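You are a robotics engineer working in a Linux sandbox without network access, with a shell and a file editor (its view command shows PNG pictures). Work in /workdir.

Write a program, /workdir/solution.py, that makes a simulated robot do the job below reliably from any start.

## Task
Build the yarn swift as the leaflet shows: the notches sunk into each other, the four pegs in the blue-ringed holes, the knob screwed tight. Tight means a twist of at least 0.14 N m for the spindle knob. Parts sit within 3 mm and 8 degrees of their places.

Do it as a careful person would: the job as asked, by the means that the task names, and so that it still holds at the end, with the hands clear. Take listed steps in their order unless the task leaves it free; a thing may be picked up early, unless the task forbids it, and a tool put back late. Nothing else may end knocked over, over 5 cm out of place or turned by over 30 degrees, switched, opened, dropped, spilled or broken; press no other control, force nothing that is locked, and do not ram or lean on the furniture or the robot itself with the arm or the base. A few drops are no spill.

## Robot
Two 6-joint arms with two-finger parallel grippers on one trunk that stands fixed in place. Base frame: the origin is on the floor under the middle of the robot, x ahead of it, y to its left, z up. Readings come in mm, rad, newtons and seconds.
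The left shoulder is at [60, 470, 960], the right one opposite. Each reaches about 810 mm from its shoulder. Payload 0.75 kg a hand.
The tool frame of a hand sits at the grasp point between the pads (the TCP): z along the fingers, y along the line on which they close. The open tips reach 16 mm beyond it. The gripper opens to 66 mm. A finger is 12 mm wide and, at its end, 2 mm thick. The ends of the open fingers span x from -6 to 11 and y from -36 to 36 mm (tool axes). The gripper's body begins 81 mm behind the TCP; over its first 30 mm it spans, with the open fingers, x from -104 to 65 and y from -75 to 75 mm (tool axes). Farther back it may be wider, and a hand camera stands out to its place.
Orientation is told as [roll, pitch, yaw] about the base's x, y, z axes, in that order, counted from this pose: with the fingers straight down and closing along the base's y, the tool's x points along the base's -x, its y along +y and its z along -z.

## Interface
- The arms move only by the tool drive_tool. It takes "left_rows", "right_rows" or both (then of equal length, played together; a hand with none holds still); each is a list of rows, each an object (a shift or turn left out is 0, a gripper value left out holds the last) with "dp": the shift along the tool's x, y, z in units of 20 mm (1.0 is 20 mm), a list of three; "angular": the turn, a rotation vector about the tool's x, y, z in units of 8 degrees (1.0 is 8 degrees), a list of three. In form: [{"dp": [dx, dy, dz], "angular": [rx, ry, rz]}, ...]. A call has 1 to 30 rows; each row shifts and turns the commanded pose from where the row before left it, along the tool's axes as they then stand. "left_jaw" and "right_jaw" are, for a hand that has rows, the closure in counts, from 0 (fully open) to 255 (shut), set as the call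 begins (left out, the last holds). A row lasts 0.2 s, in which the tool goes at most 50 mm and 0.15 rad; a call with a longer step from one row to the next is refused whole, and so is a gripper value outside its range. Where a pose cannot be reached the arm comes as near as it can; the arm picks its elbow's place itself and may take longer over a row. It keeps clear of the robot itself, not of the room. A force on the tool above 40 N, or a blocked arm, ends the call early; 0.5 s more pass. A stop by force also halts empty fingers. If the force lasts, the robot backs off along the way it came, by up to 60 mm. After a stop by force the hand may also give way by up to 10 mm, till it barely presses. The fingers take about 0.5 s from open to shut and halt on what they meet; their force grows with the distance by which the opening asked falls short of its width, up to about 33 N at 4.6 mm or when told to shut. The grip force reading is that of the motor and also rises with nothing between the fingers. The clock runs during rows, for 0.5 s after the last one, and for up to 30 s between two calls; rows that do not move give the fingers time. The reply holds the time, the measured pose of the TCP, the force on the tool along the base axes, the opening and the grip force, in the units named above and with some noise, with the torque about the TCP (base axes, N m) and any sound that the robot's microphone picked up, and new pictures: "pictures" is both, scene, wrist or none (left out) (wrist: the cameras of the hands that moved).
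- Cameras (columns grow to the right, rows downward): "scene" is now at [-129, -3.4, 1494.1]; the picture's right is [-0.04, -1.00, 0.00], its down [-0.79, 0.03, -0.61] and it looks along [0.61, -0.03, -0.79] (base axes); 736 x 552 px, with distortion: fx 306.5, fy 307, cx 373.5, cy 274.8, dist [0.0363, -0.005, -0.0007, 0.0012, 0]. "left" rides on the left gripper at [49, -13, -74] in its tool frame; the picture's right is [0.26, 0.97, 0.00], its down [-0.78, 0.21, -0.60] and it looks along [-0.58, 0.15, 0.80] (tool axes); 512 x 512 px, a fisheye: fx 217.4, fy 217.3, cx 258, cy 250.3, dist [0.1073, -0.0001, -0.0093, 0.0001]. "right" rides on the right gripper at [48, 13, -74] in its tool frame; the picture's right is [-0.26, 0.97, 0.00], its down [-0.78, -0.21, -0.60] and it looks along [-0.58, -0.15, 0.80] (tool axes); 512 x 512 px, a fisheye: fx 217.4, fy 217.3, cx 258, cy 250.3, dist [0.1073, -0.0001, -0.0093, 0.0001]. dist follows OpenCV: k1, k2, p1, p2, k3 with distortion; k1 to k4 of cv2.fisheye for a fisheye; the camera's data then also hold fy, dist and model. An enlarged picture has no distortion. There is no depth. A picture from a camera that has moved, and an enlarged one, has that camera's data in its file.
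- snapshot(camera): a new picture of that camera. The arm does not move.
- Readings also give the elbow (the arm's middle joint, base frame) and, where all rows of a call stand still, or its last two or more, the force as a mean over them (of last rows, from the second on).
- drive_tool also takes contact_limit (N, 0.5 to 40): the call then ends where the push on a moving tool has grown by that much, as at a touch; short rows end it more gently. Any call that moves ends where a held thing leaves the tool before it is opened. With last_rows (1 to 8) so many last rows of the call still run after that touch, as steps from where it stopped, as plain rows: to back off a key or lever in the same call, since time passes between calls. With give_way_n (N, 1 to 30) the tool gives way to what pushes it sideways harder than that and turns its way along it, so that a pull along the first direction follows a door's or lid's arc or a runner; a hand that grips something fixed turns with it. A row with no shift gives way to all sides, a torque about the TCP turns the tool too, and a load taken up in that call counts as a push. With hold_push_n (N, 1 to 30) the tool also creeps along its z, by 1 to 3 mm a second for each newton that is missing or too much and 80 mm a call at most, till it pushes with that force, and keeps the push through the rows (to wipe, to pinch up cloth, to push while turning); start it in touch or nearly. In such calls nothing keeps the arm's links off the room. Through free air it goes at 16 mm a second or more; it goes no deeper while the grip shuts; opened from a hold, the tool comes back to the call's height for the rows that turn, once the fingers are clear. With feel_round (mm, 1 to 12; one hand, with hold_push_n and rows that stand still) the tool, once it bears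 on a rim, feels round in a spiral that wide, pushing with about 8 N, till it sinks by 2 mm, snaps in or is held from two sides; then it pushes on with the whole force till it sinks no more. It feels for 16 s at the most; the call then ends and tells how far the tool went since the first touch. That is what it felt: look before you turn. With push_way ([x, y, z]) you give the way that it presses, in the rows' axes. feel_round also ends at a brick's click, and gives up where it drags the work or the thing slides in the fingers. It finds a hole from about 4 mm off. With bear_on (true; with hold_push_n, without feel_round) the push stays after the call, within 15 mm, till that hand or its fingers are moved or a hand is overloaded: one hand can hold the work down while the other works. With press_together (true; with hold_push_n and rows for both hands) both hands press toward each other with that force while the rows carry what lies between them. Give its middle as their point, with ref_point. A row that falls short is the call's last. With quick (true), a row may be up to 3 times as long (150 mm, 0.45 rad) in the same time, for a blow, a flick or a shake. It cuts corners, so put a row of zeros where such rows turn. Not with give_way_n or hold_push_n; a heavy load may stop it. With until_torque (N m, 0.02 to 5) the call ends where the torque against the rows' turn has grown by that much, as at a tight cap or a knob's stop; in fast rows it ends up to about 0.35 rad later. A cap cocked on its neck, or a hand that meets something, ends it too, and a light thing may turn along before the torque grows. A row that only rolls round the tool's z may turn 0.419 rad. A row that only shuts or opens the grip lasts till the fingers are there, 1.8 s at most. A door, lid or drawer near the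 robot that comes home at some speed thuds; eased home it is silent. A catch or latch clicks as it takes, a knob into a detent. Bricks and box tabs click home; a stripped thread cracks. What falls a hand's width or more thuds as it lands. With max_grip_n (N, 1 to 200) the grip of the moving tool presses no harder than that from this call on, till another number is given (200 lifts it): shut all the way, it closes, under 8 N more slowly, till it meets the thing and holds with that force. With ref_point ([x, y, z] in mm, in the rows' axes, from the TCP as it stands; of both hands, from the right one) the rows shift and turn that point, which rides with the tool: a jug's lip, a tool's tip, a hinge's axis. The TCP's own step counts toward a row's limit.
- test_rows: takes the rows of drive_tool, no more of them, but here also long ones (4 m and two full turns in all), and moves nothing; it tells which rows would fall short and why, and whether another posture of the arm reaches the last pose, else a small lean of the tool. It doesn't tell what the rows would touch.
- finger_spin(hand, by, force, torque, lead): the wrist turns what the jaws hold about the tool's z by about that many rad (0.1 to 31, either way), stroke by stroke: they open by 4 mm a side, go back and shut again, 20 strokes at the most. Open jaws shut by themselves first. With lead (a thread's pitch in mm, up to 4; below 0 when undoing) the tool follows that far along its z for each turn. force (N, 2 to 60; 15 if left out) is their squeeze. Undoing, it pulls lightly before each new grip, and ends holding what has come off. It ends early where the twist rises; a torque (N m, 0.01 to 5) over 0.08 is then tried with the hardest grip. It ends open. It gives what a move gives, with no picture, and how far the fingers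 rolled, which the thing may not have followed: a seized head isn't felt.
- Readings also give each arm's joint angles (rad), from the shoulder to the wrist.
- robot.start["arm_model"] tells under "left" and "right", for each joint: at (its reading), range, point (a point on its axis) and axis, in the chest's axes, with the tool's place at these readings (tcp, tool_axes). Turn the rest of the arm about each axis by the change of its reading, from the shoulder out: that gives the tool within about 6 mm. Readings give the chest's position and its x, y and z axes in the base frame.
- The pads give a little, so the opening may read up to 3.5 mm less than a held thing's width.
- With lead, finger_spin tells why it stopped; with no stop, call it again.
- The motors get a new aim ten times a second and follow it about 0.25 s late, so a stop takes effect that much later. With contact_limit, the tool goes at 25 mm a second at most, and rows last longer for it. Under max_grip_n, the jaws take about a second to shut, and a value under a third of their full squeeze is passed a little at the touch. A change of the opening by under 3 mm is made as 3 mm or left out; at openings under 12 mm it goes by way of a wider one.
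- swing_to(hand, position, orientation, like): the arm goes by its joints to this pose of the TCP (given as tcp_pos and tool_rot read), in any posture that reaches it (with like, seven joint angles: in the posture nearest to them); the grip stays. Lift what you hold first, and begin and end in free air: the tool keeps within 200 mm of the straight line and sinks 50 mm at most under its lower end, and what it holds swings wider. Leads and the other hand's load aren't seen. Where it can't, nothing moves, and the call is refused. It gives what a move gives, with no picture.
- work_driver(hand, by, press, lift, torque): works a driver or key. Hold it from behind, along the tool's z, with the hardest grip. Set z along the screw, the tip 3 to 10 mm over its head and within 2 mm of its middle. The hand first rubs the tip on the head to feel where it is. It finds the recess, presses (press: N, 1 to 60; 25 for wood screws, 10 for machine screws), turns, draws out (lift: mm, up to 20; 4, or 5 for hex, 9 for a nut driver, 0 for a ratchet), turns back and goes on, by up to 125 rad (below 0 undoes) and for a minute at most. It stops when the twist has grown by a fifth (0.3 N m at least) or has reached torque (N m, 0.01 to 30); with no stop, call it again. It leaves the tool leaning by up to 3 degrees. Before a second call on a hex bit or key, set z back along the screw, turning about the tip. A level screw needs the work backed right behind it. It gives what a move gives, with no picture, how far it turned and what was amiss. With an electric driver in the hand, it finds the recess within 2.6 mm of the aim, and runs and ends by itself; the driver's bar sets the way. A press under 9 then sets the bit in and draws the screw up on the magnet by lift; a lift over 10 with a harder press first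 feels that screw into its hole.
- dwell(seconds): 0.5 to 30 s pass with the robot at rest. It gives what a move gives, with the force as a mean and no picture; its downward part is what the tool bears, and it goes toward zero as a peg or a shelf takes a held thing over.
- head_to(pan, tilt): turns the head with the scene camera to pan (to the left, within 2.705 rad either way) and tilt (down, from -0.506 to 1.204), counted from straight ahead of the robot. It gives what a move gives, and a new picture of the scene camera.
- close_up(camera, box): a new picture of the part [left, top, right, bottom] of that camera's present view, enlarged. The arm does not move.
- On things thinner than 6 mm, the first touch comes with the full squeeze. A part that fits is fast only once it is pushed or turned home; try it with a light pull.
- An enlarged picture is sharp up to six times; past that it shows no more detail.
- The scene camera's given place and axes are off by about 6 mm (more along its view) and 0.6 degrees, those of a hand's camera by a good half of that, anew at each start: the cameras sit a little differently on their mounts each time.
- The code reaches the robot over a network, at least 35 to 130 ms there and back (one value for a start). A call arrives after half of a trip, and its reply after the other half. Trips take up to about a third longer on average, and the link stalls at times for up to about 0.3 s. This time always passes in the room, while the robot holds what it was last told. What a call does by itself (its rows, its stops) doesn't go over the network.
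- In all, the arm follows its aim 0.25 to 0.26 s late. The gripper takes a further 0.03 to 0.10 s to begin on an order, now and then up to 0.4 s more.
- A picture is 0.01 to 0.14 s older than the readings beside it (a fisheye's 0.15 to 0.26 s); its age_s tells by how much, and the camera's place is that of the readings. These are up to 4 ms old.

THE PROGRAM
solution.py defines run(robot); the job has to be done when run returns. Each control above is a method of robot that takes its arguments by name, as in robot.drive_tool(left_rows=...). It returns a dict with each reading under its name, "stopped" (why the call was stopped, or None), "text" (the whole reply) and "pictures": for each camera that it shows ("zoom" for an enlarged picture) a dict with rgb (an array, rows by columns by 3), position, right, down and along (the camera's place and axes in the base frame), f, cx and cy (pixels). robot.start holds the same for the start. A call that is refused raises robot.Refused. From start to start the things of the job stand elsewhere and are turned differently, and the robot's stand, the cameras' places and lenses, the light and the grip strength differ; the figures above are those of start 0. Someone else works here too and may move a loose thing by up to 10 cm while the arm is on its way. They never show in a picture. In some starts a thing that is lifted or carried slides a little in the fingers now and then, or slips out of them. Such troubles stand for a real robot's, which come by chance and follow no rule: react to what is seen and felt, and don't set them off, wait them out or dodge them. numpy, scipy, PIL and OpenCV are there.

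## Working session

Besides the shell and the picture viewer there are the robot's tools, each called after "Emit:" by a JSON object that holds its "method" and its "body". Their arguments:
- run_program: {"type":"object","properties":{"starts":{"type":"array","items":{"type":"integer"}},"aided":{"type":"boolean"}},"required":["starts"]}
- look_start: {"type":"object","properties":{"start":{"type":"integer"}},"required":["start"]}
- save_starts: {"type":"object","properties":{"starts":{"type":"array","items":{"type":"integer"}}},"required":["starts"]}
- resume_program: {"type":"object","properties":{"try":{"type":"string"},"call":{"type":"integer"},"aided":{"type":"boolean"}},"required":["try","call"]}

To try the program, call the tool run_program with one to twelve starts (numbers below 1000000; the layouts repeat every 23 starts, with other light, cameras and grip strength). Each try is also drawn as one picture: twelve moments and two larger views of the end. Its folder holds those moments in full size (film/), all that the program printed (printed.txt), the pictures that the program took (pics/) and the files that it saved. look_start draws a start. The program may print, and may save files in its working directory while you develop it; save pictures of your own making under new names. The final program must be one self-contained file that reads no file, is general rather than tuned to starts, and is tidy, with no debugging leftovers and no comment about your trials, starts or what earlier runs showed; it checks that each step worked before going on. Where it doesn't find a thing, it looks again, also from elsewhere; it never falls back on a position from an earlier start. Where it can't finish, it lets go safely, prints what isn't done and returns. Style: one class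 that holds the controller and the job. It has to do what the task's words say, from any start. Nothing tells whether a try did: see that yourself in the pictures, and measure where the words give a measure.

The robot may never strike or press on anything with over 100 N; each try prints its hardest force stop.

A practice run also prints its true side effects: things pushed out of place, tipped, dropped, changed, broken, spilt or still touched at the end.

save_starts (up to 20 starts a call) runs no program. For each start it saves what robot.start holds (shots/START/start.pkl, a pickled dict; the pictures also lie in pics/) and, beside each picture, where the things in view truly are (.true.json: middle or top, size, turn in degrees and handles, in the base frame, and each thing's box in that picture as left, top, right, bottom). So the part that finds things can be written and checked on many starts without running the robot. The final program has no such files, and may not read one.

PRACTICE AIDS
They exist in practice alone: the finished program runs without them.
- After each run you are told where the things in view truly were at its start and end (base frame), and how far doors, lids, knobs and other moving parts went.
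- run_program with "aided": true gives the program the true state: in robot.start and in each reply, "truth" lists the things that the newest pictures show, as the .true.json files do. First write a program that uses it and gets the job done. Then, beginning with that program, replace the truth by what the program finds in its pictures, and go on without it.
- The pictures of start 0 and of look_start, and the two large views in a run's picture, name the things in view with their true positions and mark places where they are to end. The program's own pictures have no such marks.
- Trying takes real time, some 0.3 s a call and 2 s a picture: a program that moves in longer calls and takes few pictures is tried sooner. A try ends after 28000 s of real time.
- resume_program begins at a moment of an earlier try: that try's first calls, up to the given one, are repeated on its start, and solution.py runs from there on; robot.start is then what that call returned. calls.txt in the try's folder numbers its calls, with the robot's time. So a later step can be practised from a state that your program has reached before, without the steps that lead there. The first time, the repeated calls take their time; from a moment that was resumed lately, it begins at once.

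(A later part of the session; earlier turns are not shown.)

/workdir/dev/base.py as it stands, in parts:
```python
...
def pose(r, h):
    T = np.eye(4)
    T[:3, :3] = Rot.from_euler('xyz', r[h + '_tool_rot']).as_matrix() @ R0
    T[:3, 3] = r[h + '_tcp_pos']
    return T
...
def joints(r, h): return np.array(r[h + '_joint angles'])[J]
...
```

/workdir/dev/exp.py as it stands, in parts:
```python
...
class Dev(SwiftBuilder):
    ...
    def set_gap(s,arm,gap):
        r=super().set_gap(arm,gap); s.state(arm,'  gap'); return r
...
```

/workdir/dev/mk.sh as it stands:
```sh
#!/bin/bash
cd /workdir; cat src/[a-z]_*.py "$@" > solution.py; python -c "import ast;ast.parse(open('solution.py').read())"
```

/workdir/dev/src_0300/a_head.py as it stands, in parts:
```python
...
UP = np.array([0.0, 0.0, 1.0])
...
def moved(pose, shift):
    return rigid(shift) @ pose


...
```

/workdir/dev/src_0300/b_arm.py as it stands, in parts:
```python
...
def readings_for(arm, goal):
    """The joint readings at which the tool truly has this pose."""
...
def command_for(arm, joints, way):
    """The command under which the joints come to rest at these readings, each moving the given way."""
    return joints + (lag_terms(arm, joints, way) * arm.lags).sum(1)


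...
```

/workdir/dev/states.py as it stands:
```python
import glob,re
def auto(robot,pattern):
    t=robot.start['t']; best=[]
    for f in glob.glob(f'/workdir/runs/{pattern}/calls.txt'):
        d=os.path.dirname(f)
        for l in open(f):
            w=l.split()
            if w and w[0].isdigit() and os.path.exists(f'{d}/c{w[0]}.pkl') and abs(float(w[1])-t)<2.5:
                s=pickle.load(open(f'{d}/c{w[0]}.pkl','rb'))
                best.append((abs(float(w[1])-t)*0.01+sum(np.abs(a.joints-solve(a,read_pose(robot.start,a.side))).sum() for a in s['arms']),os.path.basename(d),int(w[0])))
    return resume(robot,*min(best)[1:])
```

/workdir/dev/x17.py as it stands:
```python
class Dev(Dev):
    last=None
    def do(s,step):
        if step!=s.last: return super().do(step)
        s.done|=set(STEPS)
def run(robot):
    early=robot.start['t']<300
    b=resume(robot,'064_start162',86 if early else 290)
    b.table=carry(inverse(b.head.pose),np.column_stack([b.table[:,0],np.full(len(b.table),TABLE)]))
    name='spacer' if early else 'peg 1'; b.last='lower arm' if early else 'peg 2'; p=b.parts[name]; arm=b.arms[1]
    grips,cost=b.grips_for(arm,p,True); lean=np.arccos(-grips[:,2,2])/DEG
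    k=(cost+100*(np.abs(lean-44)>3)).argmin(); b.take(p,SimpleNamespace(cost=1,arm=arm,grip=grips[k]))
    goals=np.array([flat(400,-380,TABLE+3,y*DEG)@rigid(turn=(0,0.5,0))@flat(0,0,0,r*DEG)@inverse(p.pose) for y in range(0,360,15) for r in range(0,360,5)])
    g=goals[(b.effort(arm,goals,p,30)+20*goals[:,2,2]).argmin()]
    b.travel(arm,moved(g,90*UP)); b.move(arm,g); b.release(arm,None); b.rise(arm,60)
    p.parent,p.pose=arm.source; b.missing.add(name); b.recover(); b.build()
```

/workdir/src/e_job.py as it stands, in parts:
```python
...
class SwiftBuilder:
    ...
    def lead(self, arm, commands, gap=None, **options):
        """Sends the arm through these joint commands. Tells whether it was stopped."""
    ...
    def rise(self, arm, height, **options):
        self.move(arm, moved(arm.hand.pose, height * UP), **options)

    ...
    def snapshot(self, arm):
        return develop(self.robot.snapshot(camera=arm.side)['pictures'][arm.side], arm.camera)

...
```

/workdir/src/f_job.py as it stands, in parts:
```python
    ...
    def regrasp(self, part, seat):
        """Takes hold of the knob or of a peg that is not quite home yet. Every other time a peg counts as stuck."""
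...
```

```bash
cd /workdir && sed -i 's/flat(400,-380,TABLE+3/flat(330,-330,TABLE+3/' dev/x17.py && dev/mk.sh dev/exp.py dev/x17.py
```

```text
(no output)
```

Emit:
{"method": "resume_program", "body": {"try": "runs/064_start162", "call": 290}}

```text
start 162: the program ran to its end; ended at 629 s after 53 calls; force stops 0; side effects: none; picture: runs/072_start162/film.png
truly, at the start (base frame, mm): long swift foot middle [437.0, -93.0, 785.0], turned -14.0 degrees; short swift foot middle [452.0, 125.0, 750.0], turned -19.0 degrees; tall spacer middle [605.0, -222.0, 755.0], turned -146.0 degrees; lower swift arm middle [490.0, 446.0, 749.0], turned 125.0 degrees; upper swift arm middle [506.0, 270.0, 749.0], turned 1.0 degrees; nylon washer middle [367.0, -406.0, 745.0], turned 141.0 degrees; skein peg middle [601.0, -315.0, 802.0], turned -96.0 degrees; skein peg middle [597.0, -358.0, 802.0], turned -96.0 degrees; skein peg middle [593.0, -401.0, 802.0], turned -96.0 degrees; skein peg middle [588.0, -444.0, 802.0], turned -96.0 degrees; yarn guide post middle [584.0, -486.0, 810.0], turned -96.0 degrees; spindle knob middle [451.0, -378.0, 751.0], turned 118.0 degrees
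truly, at the end (base frame, mm): long swift foot middle [359.0, -70.0, 785.0], turned -95.0 degrees; short swift foot middle [363.0, -30.0, 750.0], turned 175.0 degrees; tall spacer middle [363.0, -30.0, 775.0], turned -166.0 degrees; lower swift arm middle [363.0, -30.0, 799.0], turned -49.0 degrees; upper swift arm middle [363.0, -30.0, 799.0], turned 40.0 degrees; nylon washer middle [363.0, -30.0, 813.0], turned -165.0 degrees; skein peg middle [601.0, -315.0, 802.0], turned -96.0 degrees; skein peg middle [596.0, -358.0, 802.0], turned -96.0 degrees; skein peg middle [591.0, -401.0, 802.0], turned -96.0 degrees; skein peg middle [434.0, -114.0, 847.0], turned 145.0 degrees; yarn guide post middle [582.0, -486.0, 810.0], turned -96.0 degrees; spindle knob middle [363.0, -30.0, 830.0], turned -53.0 degrees
The swift is built.
```

```bash
cd /workdir && cat runs/06[34]_*/out.txt | grep "  ! " | sed -E 's/^\[[0-9]+\] +! //; s/[0-9]+(\.[0-9]+)?/N/g' | sort | uniq -c | sort -rn | cut -c1-260 | head; for r in runs/06[34]_*; do echo -n "${r:14}: "; grep -B1 "stroke" $r/out.txt | tail -3 | grep -oE "grown by [0-9.]+|at [0-9.]+ N m|stroke.*" | sed -E 's/np.float64//' | tr '\n' ' ' | cut -c1-220; echo; done
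```

```text
     28 drive_tool ['stopped in row N (right hand): the torque grew by the amount asked; the commanded pose is now the measured one']
      5 drive_tool ['stopped in row N (left hand): the held thing left the tool; the commanded pose is now the measured one']
      1 drive_tool ['heard: thud', 'stopped in row N (left hand): the held thing left the tool; the commanded pose is now the measured one']
161: stroke (2.356194490192345, 0.25, 17, 0.1) q6 0.59 tcp [0.6 1.6 99.4] M -0.04 F 2.4 stroke ((1.2889731485485192), 0.04, 24, 0.24) q6 0.68 tcp [0.6 3.9 99.2] M 0.01 F 0.4 

166: stroke (2.356194490192345, 0.25, 17, 0.1) q6 1.49 tcp [-3.9 -0.8 100.6] M 0.04 F -0.6 stroke ((2.1893045572948893), 0.04, 24, 0.24) q6 1.78 tcp [-4.7 0.3 98.2] M 0.02 F 0.0 

162: stroke (2.356194490192345, 0.25, 17, 0.1) q6 1.74 tcp [-3.1 2.3 99.8] M -0.02 F -0.2 stroke ((2.4430619781374947), 0.04, 24, 0.24) q6 2.14 tcp [-3.9 2.2 98.3] M -0.01 F 2.8 

163: stroke ((-1.6684155226742365), 0.04, 24, 0.24) q6 -1.88 tcp [-1.3 5.0 96.3] M 0.0 F 2.8 

164: stroke ((-1.66817026175209), 0.04, 24, 0.24) q6 -2.1 tcp [-5.2 3.1 99.5] M 0.01 F 2.2 

165: stroke (2.356194490192345, 0.25, 17, 0.1) q6 1.02 tcp [-2.0 -1.7 99.7] M -0.03 F 3.6 stroke ((1.7189682862627969), 0.04, 24, 0.24) q6 1.29 tcp [-2.4 -1.8 98.5] M 0.0 F 4.1 

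167: stroke ((-1.6507186085575298), 0.04, 24, 0.24) q6 -2.17 tcp [2.3 4.6 96.1] M -0.01 F -0.9 

168: stroke ((-1.6984137052366914), 0.04, 24, 0.24) q6 -1.83 tcp [3.6 4.5 96.0] M -0.03 F 1.8 

169: stroke (2.356194490192345, 0.25, 17, 0.1) q6 1.75 tcp [-3.7 0.4 100.0] M -0.02 F 0.5 stroke ((2.4500603413019473), 0.04, 24, 0.24) q6 2.09 tcp [-5.8 1.2 98.5] M -0.02 F 2.0 

170: stroke (2.356194490192345, 0.25, 17, 0.1) q6 2.03 tcp [-3.9 -1.2 100.5] M -0.06 F 4.1 stroke ((2.7315361484592815), 0.04, 24, 0.24) q6 2.25 tcp [-4.3 -1.1 100.1] M -0.03 F 3.5 

171: stroke (2.356194490192345, 0.25, 17, 0.1) q6 -1.88 tcp [-0.8 2.5 98.5] M -0.09 F -0.3 stroke ((-1.1832211681241913), 0.04, 24, 0.24) q6 -1.57 tcp [1.2 5.7 95.0] M -0.02 F 3.3 

172: stroke (2.356194490192345, 0.25, 17, 0.1) q6 1.35 tcp [-1.1 2.7 99.1] M -0.01 F 0.0 stroke ((2.048836787497348), 0.04, 24, 0.24) q6 1.79 tcp [-0.7 4.6 96.5] M 0.03 F 3.2 

173: stroke (2.356194490192345, 0.25, 17, 0.1) q6 1.66 tcp [-3.8 0.2 99.1] M 0.09 F -0.4 stroke ((2.364702378649888), 0.04, 24, 0.24) q6 2.03 tcp [-4.2 0.3 96.5] M 0.06 F -0.2 

174: stroke ((-1.670717574267799), 0.04, 24, 0.24) q6 -2.12 tcp [-4.1 3.3 98.9] M -0.02 F 4.6 
```

```bash
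cd /workdir && grep "STEP peg 1" runs/064_start16[37]/out.txt runs/063_start161/out.txt; cat > dev/x18.py <<'E'
def run(robot):
    b=auto(robot,'06[34]*'); knob=b.parts['knob']; arm=b.regrasp(knob,knob.pose); hub=arm.hand.pose
    low=command_for(arm, readings_for(arm, moved(hub, -24 * UP)), 0)[:5]
    b.lead(arm,[np.r_[low,arm.command[5]]]); q0=arm.command[5]
    for k in range(16):
        b.lead(arm,[np.r_[low,q0+0.02*k]]); r=robot.dwell(seconds=0.6); t=robot.snapshot(camera='right').get('truth') or []
        print(k,round(arm.joints[5]-q0,3),r['right_moment'][2],r['right_wrist_force'][2],[(x['name'][:5],x['yaw']) for x in t if 'knob' in x['name'] or 'long' in x['name']])
E
dev/mk.sh dev/exp.py dev/states.py dev/x18.py
```

```text
runs/064_start163/out.txt:[328] STEP peg 1 t 653.8
runs/064_start167/out.txt:[286] STEP peg 1 t 554.7
runs/063_start161/out.txt:[349] STEP peg 1 t 698.1
```

Emit:
{"method": "resume_program", "body": {"try": "runs/063_start161", "call": 349, "aided": true}}

```text
start 161: the program ran to its end; ended at 755 s after 56 calls; force stops 0; side effects: sw washer is still touched; sw knob is still touched; picture: runs/073_start161/film.png
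truly, at the start (base frame, mm): long swift foot middle [569.0, -20.0, 785.0], turned 106.0 degrees; short swift foot middle [376.0, 194.0, 750.0], turned 92.0 degrees; tall spacer middle [464.0, -234.0, 755.0], turned -120.0 degrees; lower swift arm middle [567.0, 456.0, 749.0], turned 180.0 degrees; upper swift arm middle [583.0, 361.0, 749.0], turned -13.0 degrees; nylon washer middle [458.0, 30.0, 745.0], turned 166.0 degrees; skein peg middle [637.0, -230.0, 802.0], turned -104.0 degrees; skein peg middle [626.0, -271.0, 802.0], turned -104.0 degrees; skein peg middle [616.0, -313.0, 802.0], turned -104.0 degrees; skein peg middle [605.0, -355.0, 802.0], turned -104.0 degrees; yarn guide post middle [595.0, -397.0, 810.0], turned -104.0 degrees; spindle knob middle [491.0, -369.0, 751.0], turned -67.0 degrees
truly, at the end (base frame, mm): long swift foot middle [420.0, -43.0, 785.0], turned -22.0 degrees; short swift foot middle [382.0, -28.0, 750.0], turned -111.0 degrees; tall spacer middle [383.0, -28.0, 775.0], turned -23.0 degrees; lower swift arm middle [383.0, -28.0, 799.0], turned -160.0 degrees; upper swift arm middle [382.0, -28.0, 799.0], turned -71.0 degrees; nylon washer middle [382.0, -28.0, 813.0], turned 106.0 degrees; skein peg middle [637.0, -230.0, 802.0], turned -104.0 degrees; skein peg middle [626.0, -271.0, 802.0], turned -104.0 degrees; skein peg middle [616.0, -313.0, 802.0], turned -104.0 degrees; skein peg middle [605.0, -355.0, 802.0], turned -104.0 degrees; yarn guide post middle [595.0, -397.0, 810.0], turned -104.0 degrees; spindle knob middle [383.0, -28.0, 830.0], turned 91.0 degrees; peg block middle [616.0, -313.0, 752.0], turned -104.0 degrees; swift leaflet middle [813.0, -27.0, 873.0], turned -97.0 degrees
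0 0.002 -0.05 18.3 [('long ', -21.0), ('spind', 93.0)]
1 0.007 0.11 18.3 [('long ', -21.0), ('spind', 92.0)]
2 0.01 0.15 18.4 [('long ', -21.0), ('spind', 92.0)]
3 0.024 0.25 16.9 [('long ', -21.0), ('spind', 92.0)]
4 0.044 0.23 15.5 [('long ', -21.0), ('spind', 92.0)]
5 0.069 0.22 15.6 [('long ', -21.0), ('spind', 92.0)]
6 0.082 0.27 15.0 [('long ', -21.0), ('spind', 92.0)]
7 0.101 0.31 14.0 [('long ', -21.0), ('spind', 92.0)]
8 0.121 0.23 14.1 [('long ', -21.0), ('spind', 92.0)]
9 0.14 0.31 15.0 [('long ', -21.0), ('spind', 92.0)]
10 0.157 0.31 14.6 [('long ', -21.0), ('spind', 92.0)]
11 0.179 0.36 13.0 [('long ', -21.0), ('spind', 92.0)]
12 0.191 0.37 13.3 [('long ', -22.0), ('spind', 92.0)]
13 0.21 0.34 14.2 [('long ', -22.0), ('spind', 91.0)]
14 0.232 0.39 17.0 [('long ', -22.0), ('spind', 91.0)]
15 0.246 0.39 18.1 [('long ', -22.0), ('spind', 91.0)]
```

```bash
cd /workdir && cat > dev/x18.py <<'E'
def run(robot):
    b=auto(robot,'06[34]*'); knob=b.parts['knob']; arm=b.regrasp(knob,knob.pose)
    b.set_gap(arm,42); b.rise(arm,3); b.set_gap(arm,0); hub=arm.hand.pose
    low=command_for(arm, readings_for(arm, moved(hub, -12 * UP)), 0)[:5]
    b.lead(arm,[np.r_[low,arm.command[5]]]); q0=arm.command[5]
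    for k in list(range(16))+[20,25,30,40,50]:
        b.lead(arm,[np.r_[low,q0-0.015*k]]); r=robot.dwell(seconds=0.6); t=robot.snapshot(camera='right').get('truth') or []
        print(k,round(arm.joints[5]-q0,3),r['right_moment'][2],r['right_wrist_force'][2],round(arm.hand.pose[2,3]-740,1),arm.gap,[x['yaw'] for x in t if 'knob' in x['name'] or 'long' in x['name']])
E
dev/mk.sh dev/exp.py dev/states.py dev/x18.py
```

```text
(no output)
```

Emit:
{"method": "resume_program", "body": {"try": "runs/063_start161", "call": 349, "aided": true}}

```text
start 161: the program ran to its end; ended at 773 s after 75 calls; force stops 0; side effects: sw knob is still touched; picture: runs/074_start161/film.png
truly, at the start (base frame, mm): long swift foot middle [569.0, -20.0, 785.0], turned 106.0 degrees; short swift foot middle [376.0, 194.0, 750.0], turned 92.0 degrees; tall spacer middle [464.0, -234.0, 755.0], turned -120.0 degrees; lower swift arm middle [567.0, 456.0, 749.0], turned 180.0 degrees; upper swift arm middle [583.0, 361.0, 749.0], turned -13.0 degrees; nylon washer middle [458.0, 30.0, 745.0], turned 166.0 degrees; skein peg middle [637.0, -230.0, 802.0], turned -104.0 degrees; skein peg middle [626.0, -271.0, 802.0], turned -104.0 degrees; skein peg middle [616.0, -313.0, 802.0], turned -104.0 degrees; skein peg middle [605.0, -355.0, 802.0], turned -104.0 degrees; yarn guide post middle [595.0, -397.0, 810.0], turned -104.0 degrees; spindle knob middle [491.0, -369.0, 751.0], turned -67.0 degrees
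truly, at the end (base frame, mm): long swift foot middle [424.0, -35.0, 785.0], turned -11.0 degrees; short swift foot middle [385.0, -27.0, 750.0], turned -103.0 degrees; tall spacer middle [385.0, -27.0, 775.0], turned -13.0 degrees; lower swift arm middle [385.0, -26.0, 799.0], turned -150.0 degrees; upper swift arm middle [385.0, -26.0, 799.0], turned -60.0 degrees; nylon washer middle [385.0, -27.0, 813.0], turned 116.0 degrees; skein peg middle [637.0, -230.0, 802.0], turned -104.0 degrees; skein peg middle [626.0, -271.0, 802.0], turned -104.0 degrees; skein peg middle [616.0, -313.0, 802.0], turned -104.0 degrees; skein peg middle [605.0, -355.0, 802.0], turned -104.0 degrees; yarn guide post middle [595.0, -397.0, 810.0], turned -104.0 degrees; spindle knob middle [385.0, -27.0, 830.0], turned 134.0 degrees; swift leaflet middle [813.0, -27.0, 873.0], turned -97.0 degrees
0 0.0 -0.04 11.5 104.1 30.7 [-20.0, 93.0]
1 -0.002 -0.11 9.2 104.1 30.7 [-20.0, 93.0]
2 -0.002 -0.26 8.0 104.1 30.7 [-20.0, 93.0]
3 -0.024 -0.13 3.6 104.1 30.7 [-19.0, 94.0]
4 -0.045 -0.13 3.1 104.3 30.7 [-18.0, 95.0]
5 -0.061 -0.13 3.3 104.3 30.7 [-17.0, 96.0]
6 -0.066 -0.22 7.0 104.2 30.7 [-17.0, 96.0]
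7 -0.073 -0.26 9.7 104.2 30.7 [-17.0, 97.0]
8 -0.086 -0.25 11.2 104.1 30.7 [-17.0, 97.0]
9 -0.107 -0.19 6.2 104.1 30.7 [-16.0, 99.0]
10 -0.118 -0.23 6.8 104.0 30.7 [-15.0, 99.0]
11 -0.146 -0.17 4.5 103.9 30.7 [-14.0, 101.0]
12 -0.161 -0.13 2.9 103.8 30.7 [-13.0, 101.0]
13 -0.171 -0.17 4.1 103.8 30.7 [-13.0, 102.0]
14 -0.179 -0.18 4.0 103.8 30.7 [-12.0, 102.0]
15 -0.203 -0.2 4.7 103.8 30.4 [-12.0, 103.0]
20 -0.272 -0.31 5.4 103.9 30.4 [-11.0, 107.0]
25 -0.34 -0.23 5.3 103.9 30.4 [-11.0, 111.0]
30 -0.428 -0.19 5.4 103.9 30.4 [-11.0, 116.0]
40 -0.59 -0.09 4.1 104.0 30.4 [-11.0, 125.0]
50 -0.743 -0.07 5.2 104.0 30.4 [-11.0, 134.0]
```

```bash
cd /workdir && sed -i 's/list(range(16))+\[20,25,30,40,50\]/[0,4,8,12,16,20,24,28,32,40,50]/; s/-12 \* UP/-20 * UP/' dev/x18.py && dev/mk.sh dev/exp.py dev/states.py dev/x18.py
```

```text
(no output)
```

Emit:
{"method": "resume_program", "body": {"try": "runs/064_start167", "call": 286, "aided": true}}

```text
start 167: the program ran to its end; ended at 604 s after 45 calls; force stops 0; side effects: sw knob is still touched; picture: runs/075_start167/film.png
truly, at the start (base frame, mm): long swift foot middle [429.0, -74.0, 785.0], turned -18.0 degrees; short swift foot middle [498.0, 34.0, 750.0], turned -3.0 degrees; tall spacer middle [291.0, -255.0, 755.0], turned 177.0 degrees; lower swift arm middle [548.0, 329.0, 749.0], turned -17.0 degrees; upper swift arm middle [431.0, 169.0, 749.0], turned -7.0 degrees; nylon washer middle [654.0, -590.0, 745.0], turned 134.0 degrees; skein peg middle [565.0, -302.0, 802.0], turned -109.0 degrees; skein peg middle [551.0, -343.0, 802.0], turned -109.0 degrees; skein peg middle [537.0, -384.0, 802.0], turned -109.0 degrees; skein peg middle [523.0, -424.0, 802.0], turned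 -109.0 degrees; yarn guide post middle [509.0, -465.0, 810.0], turned -109.0 degrees; spindle knob middle [346.0, -252.0, 751.0], turned -50.0 degrees; peg block middle [537.0, -384.0, 752.0], turned -109.0 degrees
truly, at the end (base frame, mm): long swift foot middle [415.0, -35.0, 786.0], turned -24.0 degrees; short swift foot middle [378.0, -21.0, 751.0], turned -114.0 degrees; tall spacer middle [378.0, -19.0, 776.0], turned 153.0 degrees; lower swift arm middle [378.0, -19.0, 800.0], turned -160.0 degrees; upper swift arm middle [379.0, -19.0, 800.0], turned -71.0 degrees; nylon washer middle [379.0, -18.0, 814.0], turned -77.0 degrees; skein peg middle [565.0, -302.0, 802.0], turned -109.0 degrees; skein peg middle [551.0, -343.0, 802.0], turned -109.0 degrees; skein peg middle [523.0, -424.0, 802.0], turned -109.0 degrees; yarn guide post middle [509.0, -465.0, 810.0], turned -109.0 degrees; spindle knob middle [379.0, -17.0, 831.0], turned 124.0 degrees; swift leaflet middle [741.0, -92.0, 873.0], turned -89.0 degrees; peg block middle [537.0, -384.0, 752.0], turned -109.0 degrees
0 -0.003 -0.04 14.3 104.8 30.4 [-24.0, 84.0]
4 -0.024 -0.23 14.7 104.4 30.8 [-24.0, 84.0]
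8 -0.09 -0.25 14.9 104.3 30.4 [-24.0, 87.0]
12 -0.147 -0.22 14.4 103.9 30.4 [-24.0, 90.0]
16 -0.219 -0.15 14.5 103.9 30.4 [-24.0, 94.0]
20 -0.284 -0.12 13.1 103.9 30.4 [-24.0, 98.0]
24 -0.343 -0.11 16.4 103.8 30.4 [-24.0, 101.0]
28 -0.409 -0.05 15.0 103.8 30.4 [-24.0, 105.0]
32 -0.474 -0.04 12.5 103.8 30.4 [-24.0, 109.0]
40 -0.593 -0.05 12.6 103.6 30.4 [-24.0, 116.0]
50 -0.738 -0.05 10.0 103.4 30.4 [-24.0, 124.0]
```

```bash
cd /workdir && dev/mk.sh dev/exp.py && python -m pyflakes solution.py 2>&1 | head -5; rm -rf runs/0[0-2]*_start*/pics runs/0[0-2]*_start*/o*.jpg
```

```text
python3.13: No module named pyflakes
```

Emit:
{"method": "run_program", "body": {"starts": [175,176,177,178,179,180,181,182,183]}}

```text
start 175: the program ran to its end; ended at 884 s after 461 calls; force stops 0; side effects: none; picture: runs/076_start175/film.png
truly, at the start (base frame, mm): long swift foot middle [432.0, 10.0, 785.0], turned -162.0 degrees; short swift foot middle [416.0, 179.0, 750.0], turned -157.0 degrees; tall spacer middle [411.0, -329.0, 755.0], turned 155.0 degrees; lower swift arm middle [422.0, 477.0, 749.0], turned -154.0 degrees; upper swift arm middle [526.0, 325.0, 749.0], turned 3.0 degrees; nylon washer middle [587.0, -91.0, 745.0], turned -81.0 degrees; skein peg middle [522.0, -284.0, 802.0], turned -64.0 degrees; skein peg middle [542.0, -323.0, 802.0], turned -64.0 degrees; skein peg middle [561.0, -361.0, 802.0], turned -64.0 degrees; skein peg middle [580.0, -400.0, 802.0], turned -64.0 degrees; yarn guide post middle [599.0, -438.0, 810.0], turned -64.0 degrees; spindle knob middle [481.0, -105.0, 751.0], turned -54.0 degrees
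truly, at the end (base frame, mm): long swift foot middle [381.0, -46.0, 785.0], turned -85.0 degrees; short swift foot middle [377.0, -6.0, 750.0], turned 4.0 degrees; tall spacer middle [378.0, -6.0, 775.0], turned -130.0 degrees; lower swift arm middle [378.0, -7.0, 799.0], turned -43.0 degrees; upper swift arm middle [378.0, -7.0, 799.0], turned 46.0 degrees; nylon washer middle [378.0, -6.0, 813.0], turned -178.0 degrees; skein peg middle [298.0, 68.0, 847.0], turned 137.0 degrees; skein peg middle [458.0, -82.0, 847.0], turned 46.0 degrees; skein peg middle [454.0, 72.0, 847.0], turned 50.0 degrees; skein peg middle [302.0, -87.0, 847.0], turned -25.0 degrees; yarn guide post middle [392.0, -187.0, 806.0], turned 94.0 degrees; spindle knob middle [378.0, -6.0, 830.0], turned -56.0 degrees
The swift is built.

start 176: the program ran to its end; ended at 797 s after 405 calls; force stops 0; side effects: none; picture: runs/076_start176/film.png
truly, at the start (base frame, mm): long swift foot middle [404.0, -32.0, 785.0], turned 76.0 degrees; short swift foot middle [414.0, 182.0, 750.0], turned 5.0 degrees; tall spacer middle [337.0, -238.0, 755.0], turned 152.0 degrees; lower swift arm middle [457.0, 352.0, 749.0], turned -176.0 degrees; upper swift arm middle [459.0, 276.0, 749.0], turned 5.0 degrees; nylon washer middle [533.0, -164.0, 745.0], turned 4.0 degrees; skein peg middle [541.0, -224.0, 802.0], turned -87.0 degrees; skein peg middle [543.0, -267.0, 802.0], turned -87.0 degrees; skein peg middle [544.0, -310.0, 802.0], turned -87.0 degrees; skein peg middle [546.0, -353.0, 802.0], turned -87.0 degrees; yarn guide post middle [548.0, -396.0, 810.0], turned -87.0 degrees; spindle knob middle [449.0, -472.0, 751.0], turned -9.0 degrees
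truly, at the end (base frame, mm): long swift foot middle [357.0, -37.0, 785.0], turned -97.0 degrees; short swift foot middle [361.0, 2.0, 750.0], turned 173.0 degrees; tall spacer middle [362.0, 3.0, 775.0], turned 54.0 degrees; lower swift arm middle [362.0, 3.0, 799.0], turned 125.0 degrees; upper swift arm middle [362.0, 2.0, 799.0], turned 35.0 degrees; nylon washer middle [362.0, 2.0, 813.0], turned 29.0 degrees; skein peg middle [425.0, -87.0, 847.0], turned 36.0 degrees; skein peg middle [299.0, 92.0, 847.0], turned 34.0 degrees; skein peg middle [453.0, 65.0, 847.0], turned 36.0 degrees; skein peg middle [271.0, -60.0, 847.0], turned -53.0 degrees; yarn guide post middle [340.0, -178.0, 806.0], turned 82.0 degrees; spindle knob middle [362.0, 3.0, 830.0], turned 76.0 degrees
The swift is built.

start 177: the program ran to its end; ended at 799 s after 410 calls; force stops 0; side effects: none; picture: runs/076_start177/film.png
truly, at the start (base frame, mm): long swift foot middle [460.0, -50.0, 785.0], turned -171.0 degrees; short swift foot middle [399.0, 166.0, 750.0], turned 174.0 degrees; tall spacer middle [298.0, -269.0, 755.0], turned 74.0 degrees; lower swift arm middle [563.0, 377.0, 749.0], turned 172.0 degrees; upper swift arm middle [554.0, 279.0, 749.0], turned -7.0 degrees; nylon washer middle [374.0, -281.0, 745.0], turned -170.0 degrees; skein peg middle [628.0, -303.0, 802.0], turned -110.0 degrees; skein peg middle [613.0, -344.0, 802.0], turned -110.0 degrees; skein peg middle [599.0, -384.0, 802.0], turned -110.0 degrees; skein peg middle [584.0, -424.0, 802.0], turned -110.0 degrees; yarn guide post middle [569.0, -465.0, 810.0], turned -110.0 degrees; spindle knob middle [490.0, -384.0, 751.0], turned -146.0 degrees
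truly, at the end (base frame, mm): long swift foot middle [363.0, -55.0, 785.0], turned -94.0 degrees; short swift foot middle [366.0, -15.0, 750.0], turned -4.0 degrees; lower swift arm middle [366.0, -15.0, 799.0], turned 134.0 degrees; upper swift arm middle [366.0, -15.0, 799.0], turned -137.0 degrees; nylon washer middle [366.0, -15.0, 813.0], turned -113.0 degrees; skein peg middle [289.0, 63.0, 847.0], turned 42.0 degrees; skein peg middle [441.0, -94.0, 847.0], turned -48.0 degrees; skein peg middle [446.0, 60.0, 847.0], turned -46.0 degrees; skein peg middle [284.0, -89.0, 847.0], turned -63.0 degrees; yarn guide post middle [352.0, -197.0, 806.0], turned 86.0 degrees; spindle knob middle [366.0, -15.0, 830.0], turned -70.0 degrees
The swift is built.

start 178: the program ran to its end; ended at 931 s after 505 calls; force stops 0; side effects: none; picture: runs/076_start178/film.png
truly, at the start (base frame, mm): long swift foot middle [383.0, -294.0, 785.0], turned -109.0 degrees; short swift foot middle [380.0, 34.0, 750.0], turned -90.0 degrees; tall spacer middle [301.0, -48.0, 755.0], turned -78.0 degrees; lower swift arm middle [473.0, 449.0, 749.0], turned -148.0 degrees; upper swift arm middle [504.0, 289.0, 749.0], turned -4.0 degrees; nylon washer middle [568.0, -153.0, 745.0], turned 179.0 degrees; skein peg middle [522.0, -240.0, 802.0], turned -84.0 degrees; skein peg middle [527.0, -283.0, 802.0], turned -84.0 degrees; skein peg middle [532.0, -326.0, 802.0], turned -84.0 degrees; skein peg middle [537.0, -368.0, 802.0], turned -84.0 degrees; yarn guide post middle [542.0, -411.0, 810.0], turned -84.0 degrees; spindle knob middle [411.0, -532.0, 751.0], turned -43.0 degrees; peg block middle [532.0, -326.0, 752.0], turned -84.0 degrees
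truly, at the end (base frame, mm): long swift foot middle [350.0, -36.0, 785.0], turned -94.0 degrees; short swift foot middle [353.0, 3.0, 750.0], turned -3.0 degrees; tall spacer middle [353.0, 4.0, 775.0], turned -173.0 degrees; lower swift arm middle [353.0, 4.0, 799.0], turned -48.0 degrees; upper swift arm middle [353.0, 4.0, 799.0], turned 41.0 degrees; nylon washer middle [353.0, 4.0, 813.0], turned 170.0 degrees; skein peg middle [280.0, 85.0, 847.0], turned 40.0 degrees; skein peg middle [426.0, -78.0, 847.0], turned -49.0 degrees; skein peg middle [270.0, -67.0, 847.0], turned 128.0 degrees; skein peg middle [436.0, 77.0, 847.0], turned 43.0 degrees; yarn guide post middle [266.0, 202.0, 802.0], turned 132.0 degrees; spindle knob middle [353.0, 4.0, 830.0], turned 33.0 degrees
post: the post does not sit in its place
post: there is no free way for the left hand
post: there is no free way for the left hand
post: there is no free way for the left hand
post: there is no free way for the left hand
post: there is no free way for the left hand
post: there is no free way for the left hand
post: there is no free way for the left hand
The left hand is not clear: there is no free way for the left hand
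Not done: post, final check

start 179: the program ran to its end; ended at 784 s after 430 calls; force stops 0; side effects: none; picture: runs/076_start179/film.png
truly, at the start (base frame, mm): long swift foot middle [532.0, -5.0, 785.0], turned 95.0 degrees; short swift foot middle [630.0, 17.0, 750.0], turned -106.0 degrees; tall spacer middle [614.0, -215.0, 755.0], turned 17.0 degrees; lower swift arm middle [599.0, 450.0, 749.0], turned 18.0 degrees; upper swift arm middle [538.0, 264.0, 749.0], turned 20.0 degrees; nylon washer middle [375.0, -158.0, 745.0], turned 136.0 degrees; skein peg middle [560.0, -279.0, 802.0], turned -75.0 degrees; skein peg middle [571.0, -321.0, 802.0], turned -75.0 degrees; skein peg middle [582.0, -362.0, 802.0], turned -75.0 degrees; skein peg middle [593.0, -404.0, 802.0], turned -75.0 degrees; yarn guide post middle [604.0, -446.0, 810.0], turned -75.0 degrees; spindle knob middle [486.0, -224.0, 751.0], turned 23.0 degrees
truly, at the end (base frame, mm): long swift foot middle [407.0, -45.0, 785.0], turned -34.0 degrees; short swift foot middle [374.0, -23.0, 750.0], turned 57.0 degrees; lower swift arm middle [373.0, -23.0, 799.0], turned 10.0 degrees; upper swift arm middle [373.0, -24.0, 799.0], turned -80.0 degrees; nylon washer middle [374.0, -23.0, 813.0], turned -35.0 degrees; skein peg middle [480.0, -5.0, 847.0], turned 1.0 degrees; skein peg middle [265.0, -43.0, 847.0], turned -77.0 degrees; skein peg middle [392.0, -132.0, 847.0], turned -82.0 degrees; skein peg middle [353.0, 85.0, 847.0], turned 12.0 degrees; yarn guide post middle [524.0, -125.0, 806.0], turned -35.0 degrees; spindle knob middle [374.0, -23.0, 830.0], turned 113.0 degrees
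The swift is built.

start 180: the program ran to its end; ended at 838 s after 451 calls; force stops 0; side effects: none; picture: runs/076_start180/film.png
truly, at the start (base frame, mm): long swift foot middle [493.0, -112.0, 785.0], turned 84.0 degrees; short swift foot middle [432.0, 152.0, 750.0], turned 19.0 degrees; tall spacer middle [411.0, -176.0, 755.0], turned -119.0 degrees; lower swift arm middle [450.0, 383.0, 749.0], turned -30.0 degrees; upper swift arm middle [454.0, 252.0, 749.0], turned 0.0 degrees; nylon washer middle [295.0, -172.0, 745.0], turned -87.0 degrees; skein peg middle [615.0, -328.0, 802.0], turned -128.0 degrees; skein peg middle [589.0, -362.0, 802.0], turned -128.0 degrees; skein peg middle [563.0, -396.0, 802.0], turned -128.0 degrees; skein peg middle [536.0, -430.0, 802.0], turned -128.0 degrees; yarn guide post middle [510.0, -464.0, 810.0], turned -128.0 degrees; spindle knob middle [281.0, -445.0, 751.0], turned 116.0 degrees; peg block middle [563.0, -396.0, 752.0], turned -128.0 degrees; swift leaflet middle [711.0, -51.0, 873.0], turned -93.0 degrees
truly, at the end (base frame, mm): long swift foot middle [417.0, -56.0, 785.0], turned -31.0 degrees; short swift foot middle [382.0, -35.0, 750.0], turned -121.0 degrees; lower swift arm middle [383.0, -35.0, 799.0], turned -165.0 degrees; upper swift arm middle [382.0, -35.0, 799.0], turned -75.0 degrees; nylon washer middle [382.0, -35.0, 813.0], turned -112.0 degrees; skein peg middle [353.0, 71.0, 847.0], turned -164.0 degrees; skein peg middle [488.0, -6.0, 847.0], turned -69.0 degrees; skein peg middle [276.0, -62.0, 847.0], turned -76.0 degrees; skein peg middle [410.0, -142.0, 847.0], turned -77.0 degrees; yarn guide post middle [539.0, -128.0, 806.0], turned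 -31.0 degrees; spindle knob middle [383.0, -35.0, 830.0], turned -136.0 degrees
The swift is built.

start 181: the program ran to its end; ended at 1333 s after 937 calls; force stops 0; side effects: none; picture: runs/076_start181/film.png
truly, at the start (base frame, mm): long swift foot middle [505.0, 103.0, 785.0], turned 12.0 degrees; short swift foot middle [624.0, 224.0, 750.0], turned 0.0 degrees; tall spacer middle [488.0, -429.0, 755.0], turned 134.0 degrees; lower swift arm middle [552.0, 418.0, 749.0], turned -5.0 degrees; upper swift arm middle [581.0, 314.0, 749.0], turned 2.0 degrees; nylon washer middle [370.0, -89.0, 745.0], turned 142.0 degrees; skein peg middle [636.0, -172.0, 802.0], turned -101.0 degrees; skein peg middle [628.0, -214.0, 802.0], turned -101.0 degrees; skein peg middle [620.0, -256.0, 802.0], turned -101.0 degrees; skein peg middle [611.0, -298.0, 802.0], turned -101.0 degrees; yarn guide post middle [603.0, -340.0, 810.0], turned -101.0 degrees; spindle knob middle [469.0, -290.0, 751.0], turned 91.0 degrees
truly, at the end (base frame, mm): long swift foot middle [441.0, -44.0, 785.0], turned -29.0 degrees; short swift foot middle [406.0, -24.0, 750.0], turned -119.0 degrees; tall spacer middle [406.0, -24.0, 775.0], turned -104.0 degrees; lower swift arm middle [406.0, -25.0, 799.0], turned -164.0 degrees; upper swift arm middle [430.0, 213.0, 749.0], turned 0.0 degrees; nylon washer middle [379.0, -245.0, 745.0], turned 143.0 degrees; skein peg middle [636.0, -172.0, 802.0], turned -101.0 degrees; skein peg middle [628.0, -214.0, 802.0], turned -101.0 degrees; skein peg middle [620.0, -256.0, 802.0], turned -101.0 degrees; skein peg middle [611.0, -298.0, 802.0], turned -101.0 degrees; yarn guide post middle [603.0, -340.0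, 810.0], turned -101.0 degrees; spindle knob middle [469.0, -290.0, 751.0], turned 91.0 degrees
upper arm: the upper arm does not go down
upper arm: the upper arm does not go down
upper arm: the upper arm does not go down
upper arm: the upper arm does not go down
upper arm: the upper arm does not go down
upper arm: the upper arm does not go down
upper arm: the upper arm does not go down
upper arm: the upper arm does not go down
Not done: upper arm, washer, knob, peg 1, peg 2, peg 3, peg 4, post, final check

start 182: the program ran to its end; ended at 887 s after 473 calls; force stops 0; side effects: none; picture: runs/076_start182/film.png
truly, at the start (base frame, mm): long swift foot middle [501.0, 101.0, 785.0], turned 79.0 degrees; short swift foot middle [355.0, 161.0, 750.0], turned -94.0 degrees; tall spacer middle [314.0, -137.0, 755.0], turned 1.0 degrees; lower swift arm middle [469.0, 443.0, 749.0], turned -177.0 degrees; upper swift arm middle [562.0, 362.0, 749.0], turned 1.0 degrees; nylon washer middle [387.0, -21.0, 745.0], turned -98.0 degrees; skein peg middle [386.0, -245.0, 802.0], turned -63.0 degrees; skein peg middle [405.0, -284.0, 802.0], turned -63.0 degrees; skein peg middle [424.0, -322.0, 802.0], turned -63.0 degrees; skein peg middle [443.0, -361.0, 802.0], turned -63.0 degrees; yarn guide post middle [463.0, -399.0, 810.0], turned -63.0 degrees; spindle knob middle [497.0, -151.0, 751.0], turned 92.0 degrees; peg block middle [424.0, -322.0, 752.0], turned -63.0 degrees
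truly, at the end (base frame, mm): long swift foot middle [417.0, -20.0, 785.0], turned 1.0 degrees; short swift foot middle [376.0, -21.0, 750.0], turned 90.0 degrees; lower swift arm middle [377.0, -20.0, 799.0], turned -133.0 degrees; upper swift arm middle [377.0, -20.0, 799.0], turned -43.0 degrees; nylon washer middle [377.0, -20.0, 813.0], turned -95.0 degrees; skein peg middle [451.0, 59.0, 847.0], turned 49.0 degrees; skein peg middle [302.0, -100.0, 847.0], turned -42.0 degrees; skein peg middle [457.0, -95.0, 847.0], turned 45.0 degrees; skein peg middle [297.0, 53.0, 847.0], turned 136.0 degrees; yarn guide post middle [559.0, -18.0, 806.0], turned -180.0 degrees; spindle knob middle [377.0, -20.0, 830.0], turned -82.0 degrees
The swift is built.

start 183: the program ran to its end; ended at 827 s after 441 calls; force stops 0; side effects: none; picture: runs/076_start183/film.png
truly, at the start (base frame, mm): long swift foot middle [436.0, 81.0, 785.0], turned -45.0 degrees; short swift foot middle [494.0, 276.0, 750.0], turned 1.0 degrees; tall spacer middle [299.0, -396.0, 755.0], turned 50.0 degrees; lower swift arm middle [492.0, 549.0, 749.0], turned -165.0 degrees; upper swift arm middle [467.0, 354.0, 749.0], turned -1.0 degrees; nylon washer middle [599.0, 80.0, 745.0], turned -7.0 degrees; skein peg middle [522.0, -108.0, 802.0], turned -81.0 degrees; skein peg middle [529.0, -151.0, 802.0], turned -81.0 degrees; skein peg middle [535.0, -193.0, 802.0], turned -81.0 degrees; skein peg middle [541.0, -236.0, 802.0], turned -81.0 degrees; yarn guide post middle [548.0, -279.0, 810.0], turned -81.0 degrees; spindle knob middle [678.0, -233.0, 751.0], turned -133.0 degrees
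truly, at the end (base frame, mm): long swift foot middle [343.0, -32.0, 785.0], turned -107.0 degrees; short swift foot middle [355.0, 6.0, 750.0], turned 163.0 degrees; tall spacer middle [355.0, 6.0, 775.0], turned -58.0 degrees; lower swift arm middle [356.0, 7.0, 799.0], turned 120.0 degrees; upper swift arm middle [355.0, 7.0, 799.0], turned 29.0 degrees; nylon washer middle [355.0, 7.0, 813.0], turned -37.0 degrees; skein peg middle [300.0, 100.0, 847.0], turned 30.0 degrees; skein peg middle [411.0, -88.0, 847.0], turned 31.0 degrees; skein peg middle [452.0, 61.0, 847.0], turned 27.0 degrees; skein peg middle [260.0, -46.0, 847.0], turned -62.0 degrees; yarn guide post middle [301.0, -167.0, 806.0], turned 72.0 degrees; spindle knob middle [355.0, 6.0, 830.0], turned 50.0 degrees
lower arm: the lower arm is not where it was
lower arm: the lower arm has slipped out of the fingers
The swift is built.
```

```bash
cd /workdir; ls; ls src dev; wc -l src/*; cat dev/brief.sh; cat dev/mk.sh; ls runs | tail -15
```

```text
dev
pics
runs
shots
solution.py
src
start0
dev:
base.py
brief.sh
cal.pkl
col.py
dry.py
exp.py
exp_survey.py
insp.py
lay.py
mk.sh
mont.py
pegs.py
rect.py
replay.py
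src_0050
src_0300
src_1300
src_1445
src_2120
states.py
sub.py
t1.py
t10.py
t11.py
t12.py
t13.py
t14.py
t15.py
t16.py
t17.py
t18.py
t19.py
t2.py
t20.py
t21.py
t22.py
t23.py
t24.py
t25.py
t3.py
t4.py
t5.py
t6.py
t7.py
t8.py
t9.py
viz.py
x1.py
x10.py
x11.py
x12.py
x13.py
x14.py
x15.py
x16.py
x17.py
x18.py
x2.py
x3.py
x4.py
x5.py
x6.py
x7.py
x8.py
x9.py

src:
a_head.py
b_arm.py
c_find.py
d_plan.py
e_job.py
f_job.py
   478 src/a_head.py
   143 src/b_arm.py
    89 src/c_find.py
   214 src/d_plan.py
   502 src/e_job.py
   585 src/f_job.py
  2011 total
#!/bin/bash
grep -hE "STEP|SETBACK|SLIDE|TWIST|LOWERED|RELEASE|PRESSED|END|  locate (peg|post)" runs/$1/out.txt | awk '/STEP/{printf "\n%s %s %s %s:", $1,$3,$4,($4=="t"?"":"")} /LOWERED/{printf " L%s",$3} /TWIST/{printf " tw"} /SLIDE/{printf " sl"} /PRESSED/{printf " P%s",$3} /SETBACK/{printf " !!"} /RELEASE/{match($0,/\[[^]]*\]$/); split(substr($0,RSTART+1,RLENGTH-2),a," "); printf " R(%s %s %s)",a[1],a[2],a[3]} /locate/{match($0,/\[[0-9.]+ [0-9.]+\] \[[^]]*\]/); last=substr($0,RSTART,RLENGTH)} /END/{printf "\n%s\n",$0}'
#!/bin/bash
cd /workdir; cat src/[a-z]_*.py "$@" > solution.py; python -c "import ast;ast.parse(open('solution.py').read())"
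070_start162
071_start162
072_start162
073_start161
074_start161
075_start167
076_start175
076_start176
076_start177
076_start178
076_start179
076_start180
076_start181
076_start182
076_start183
```

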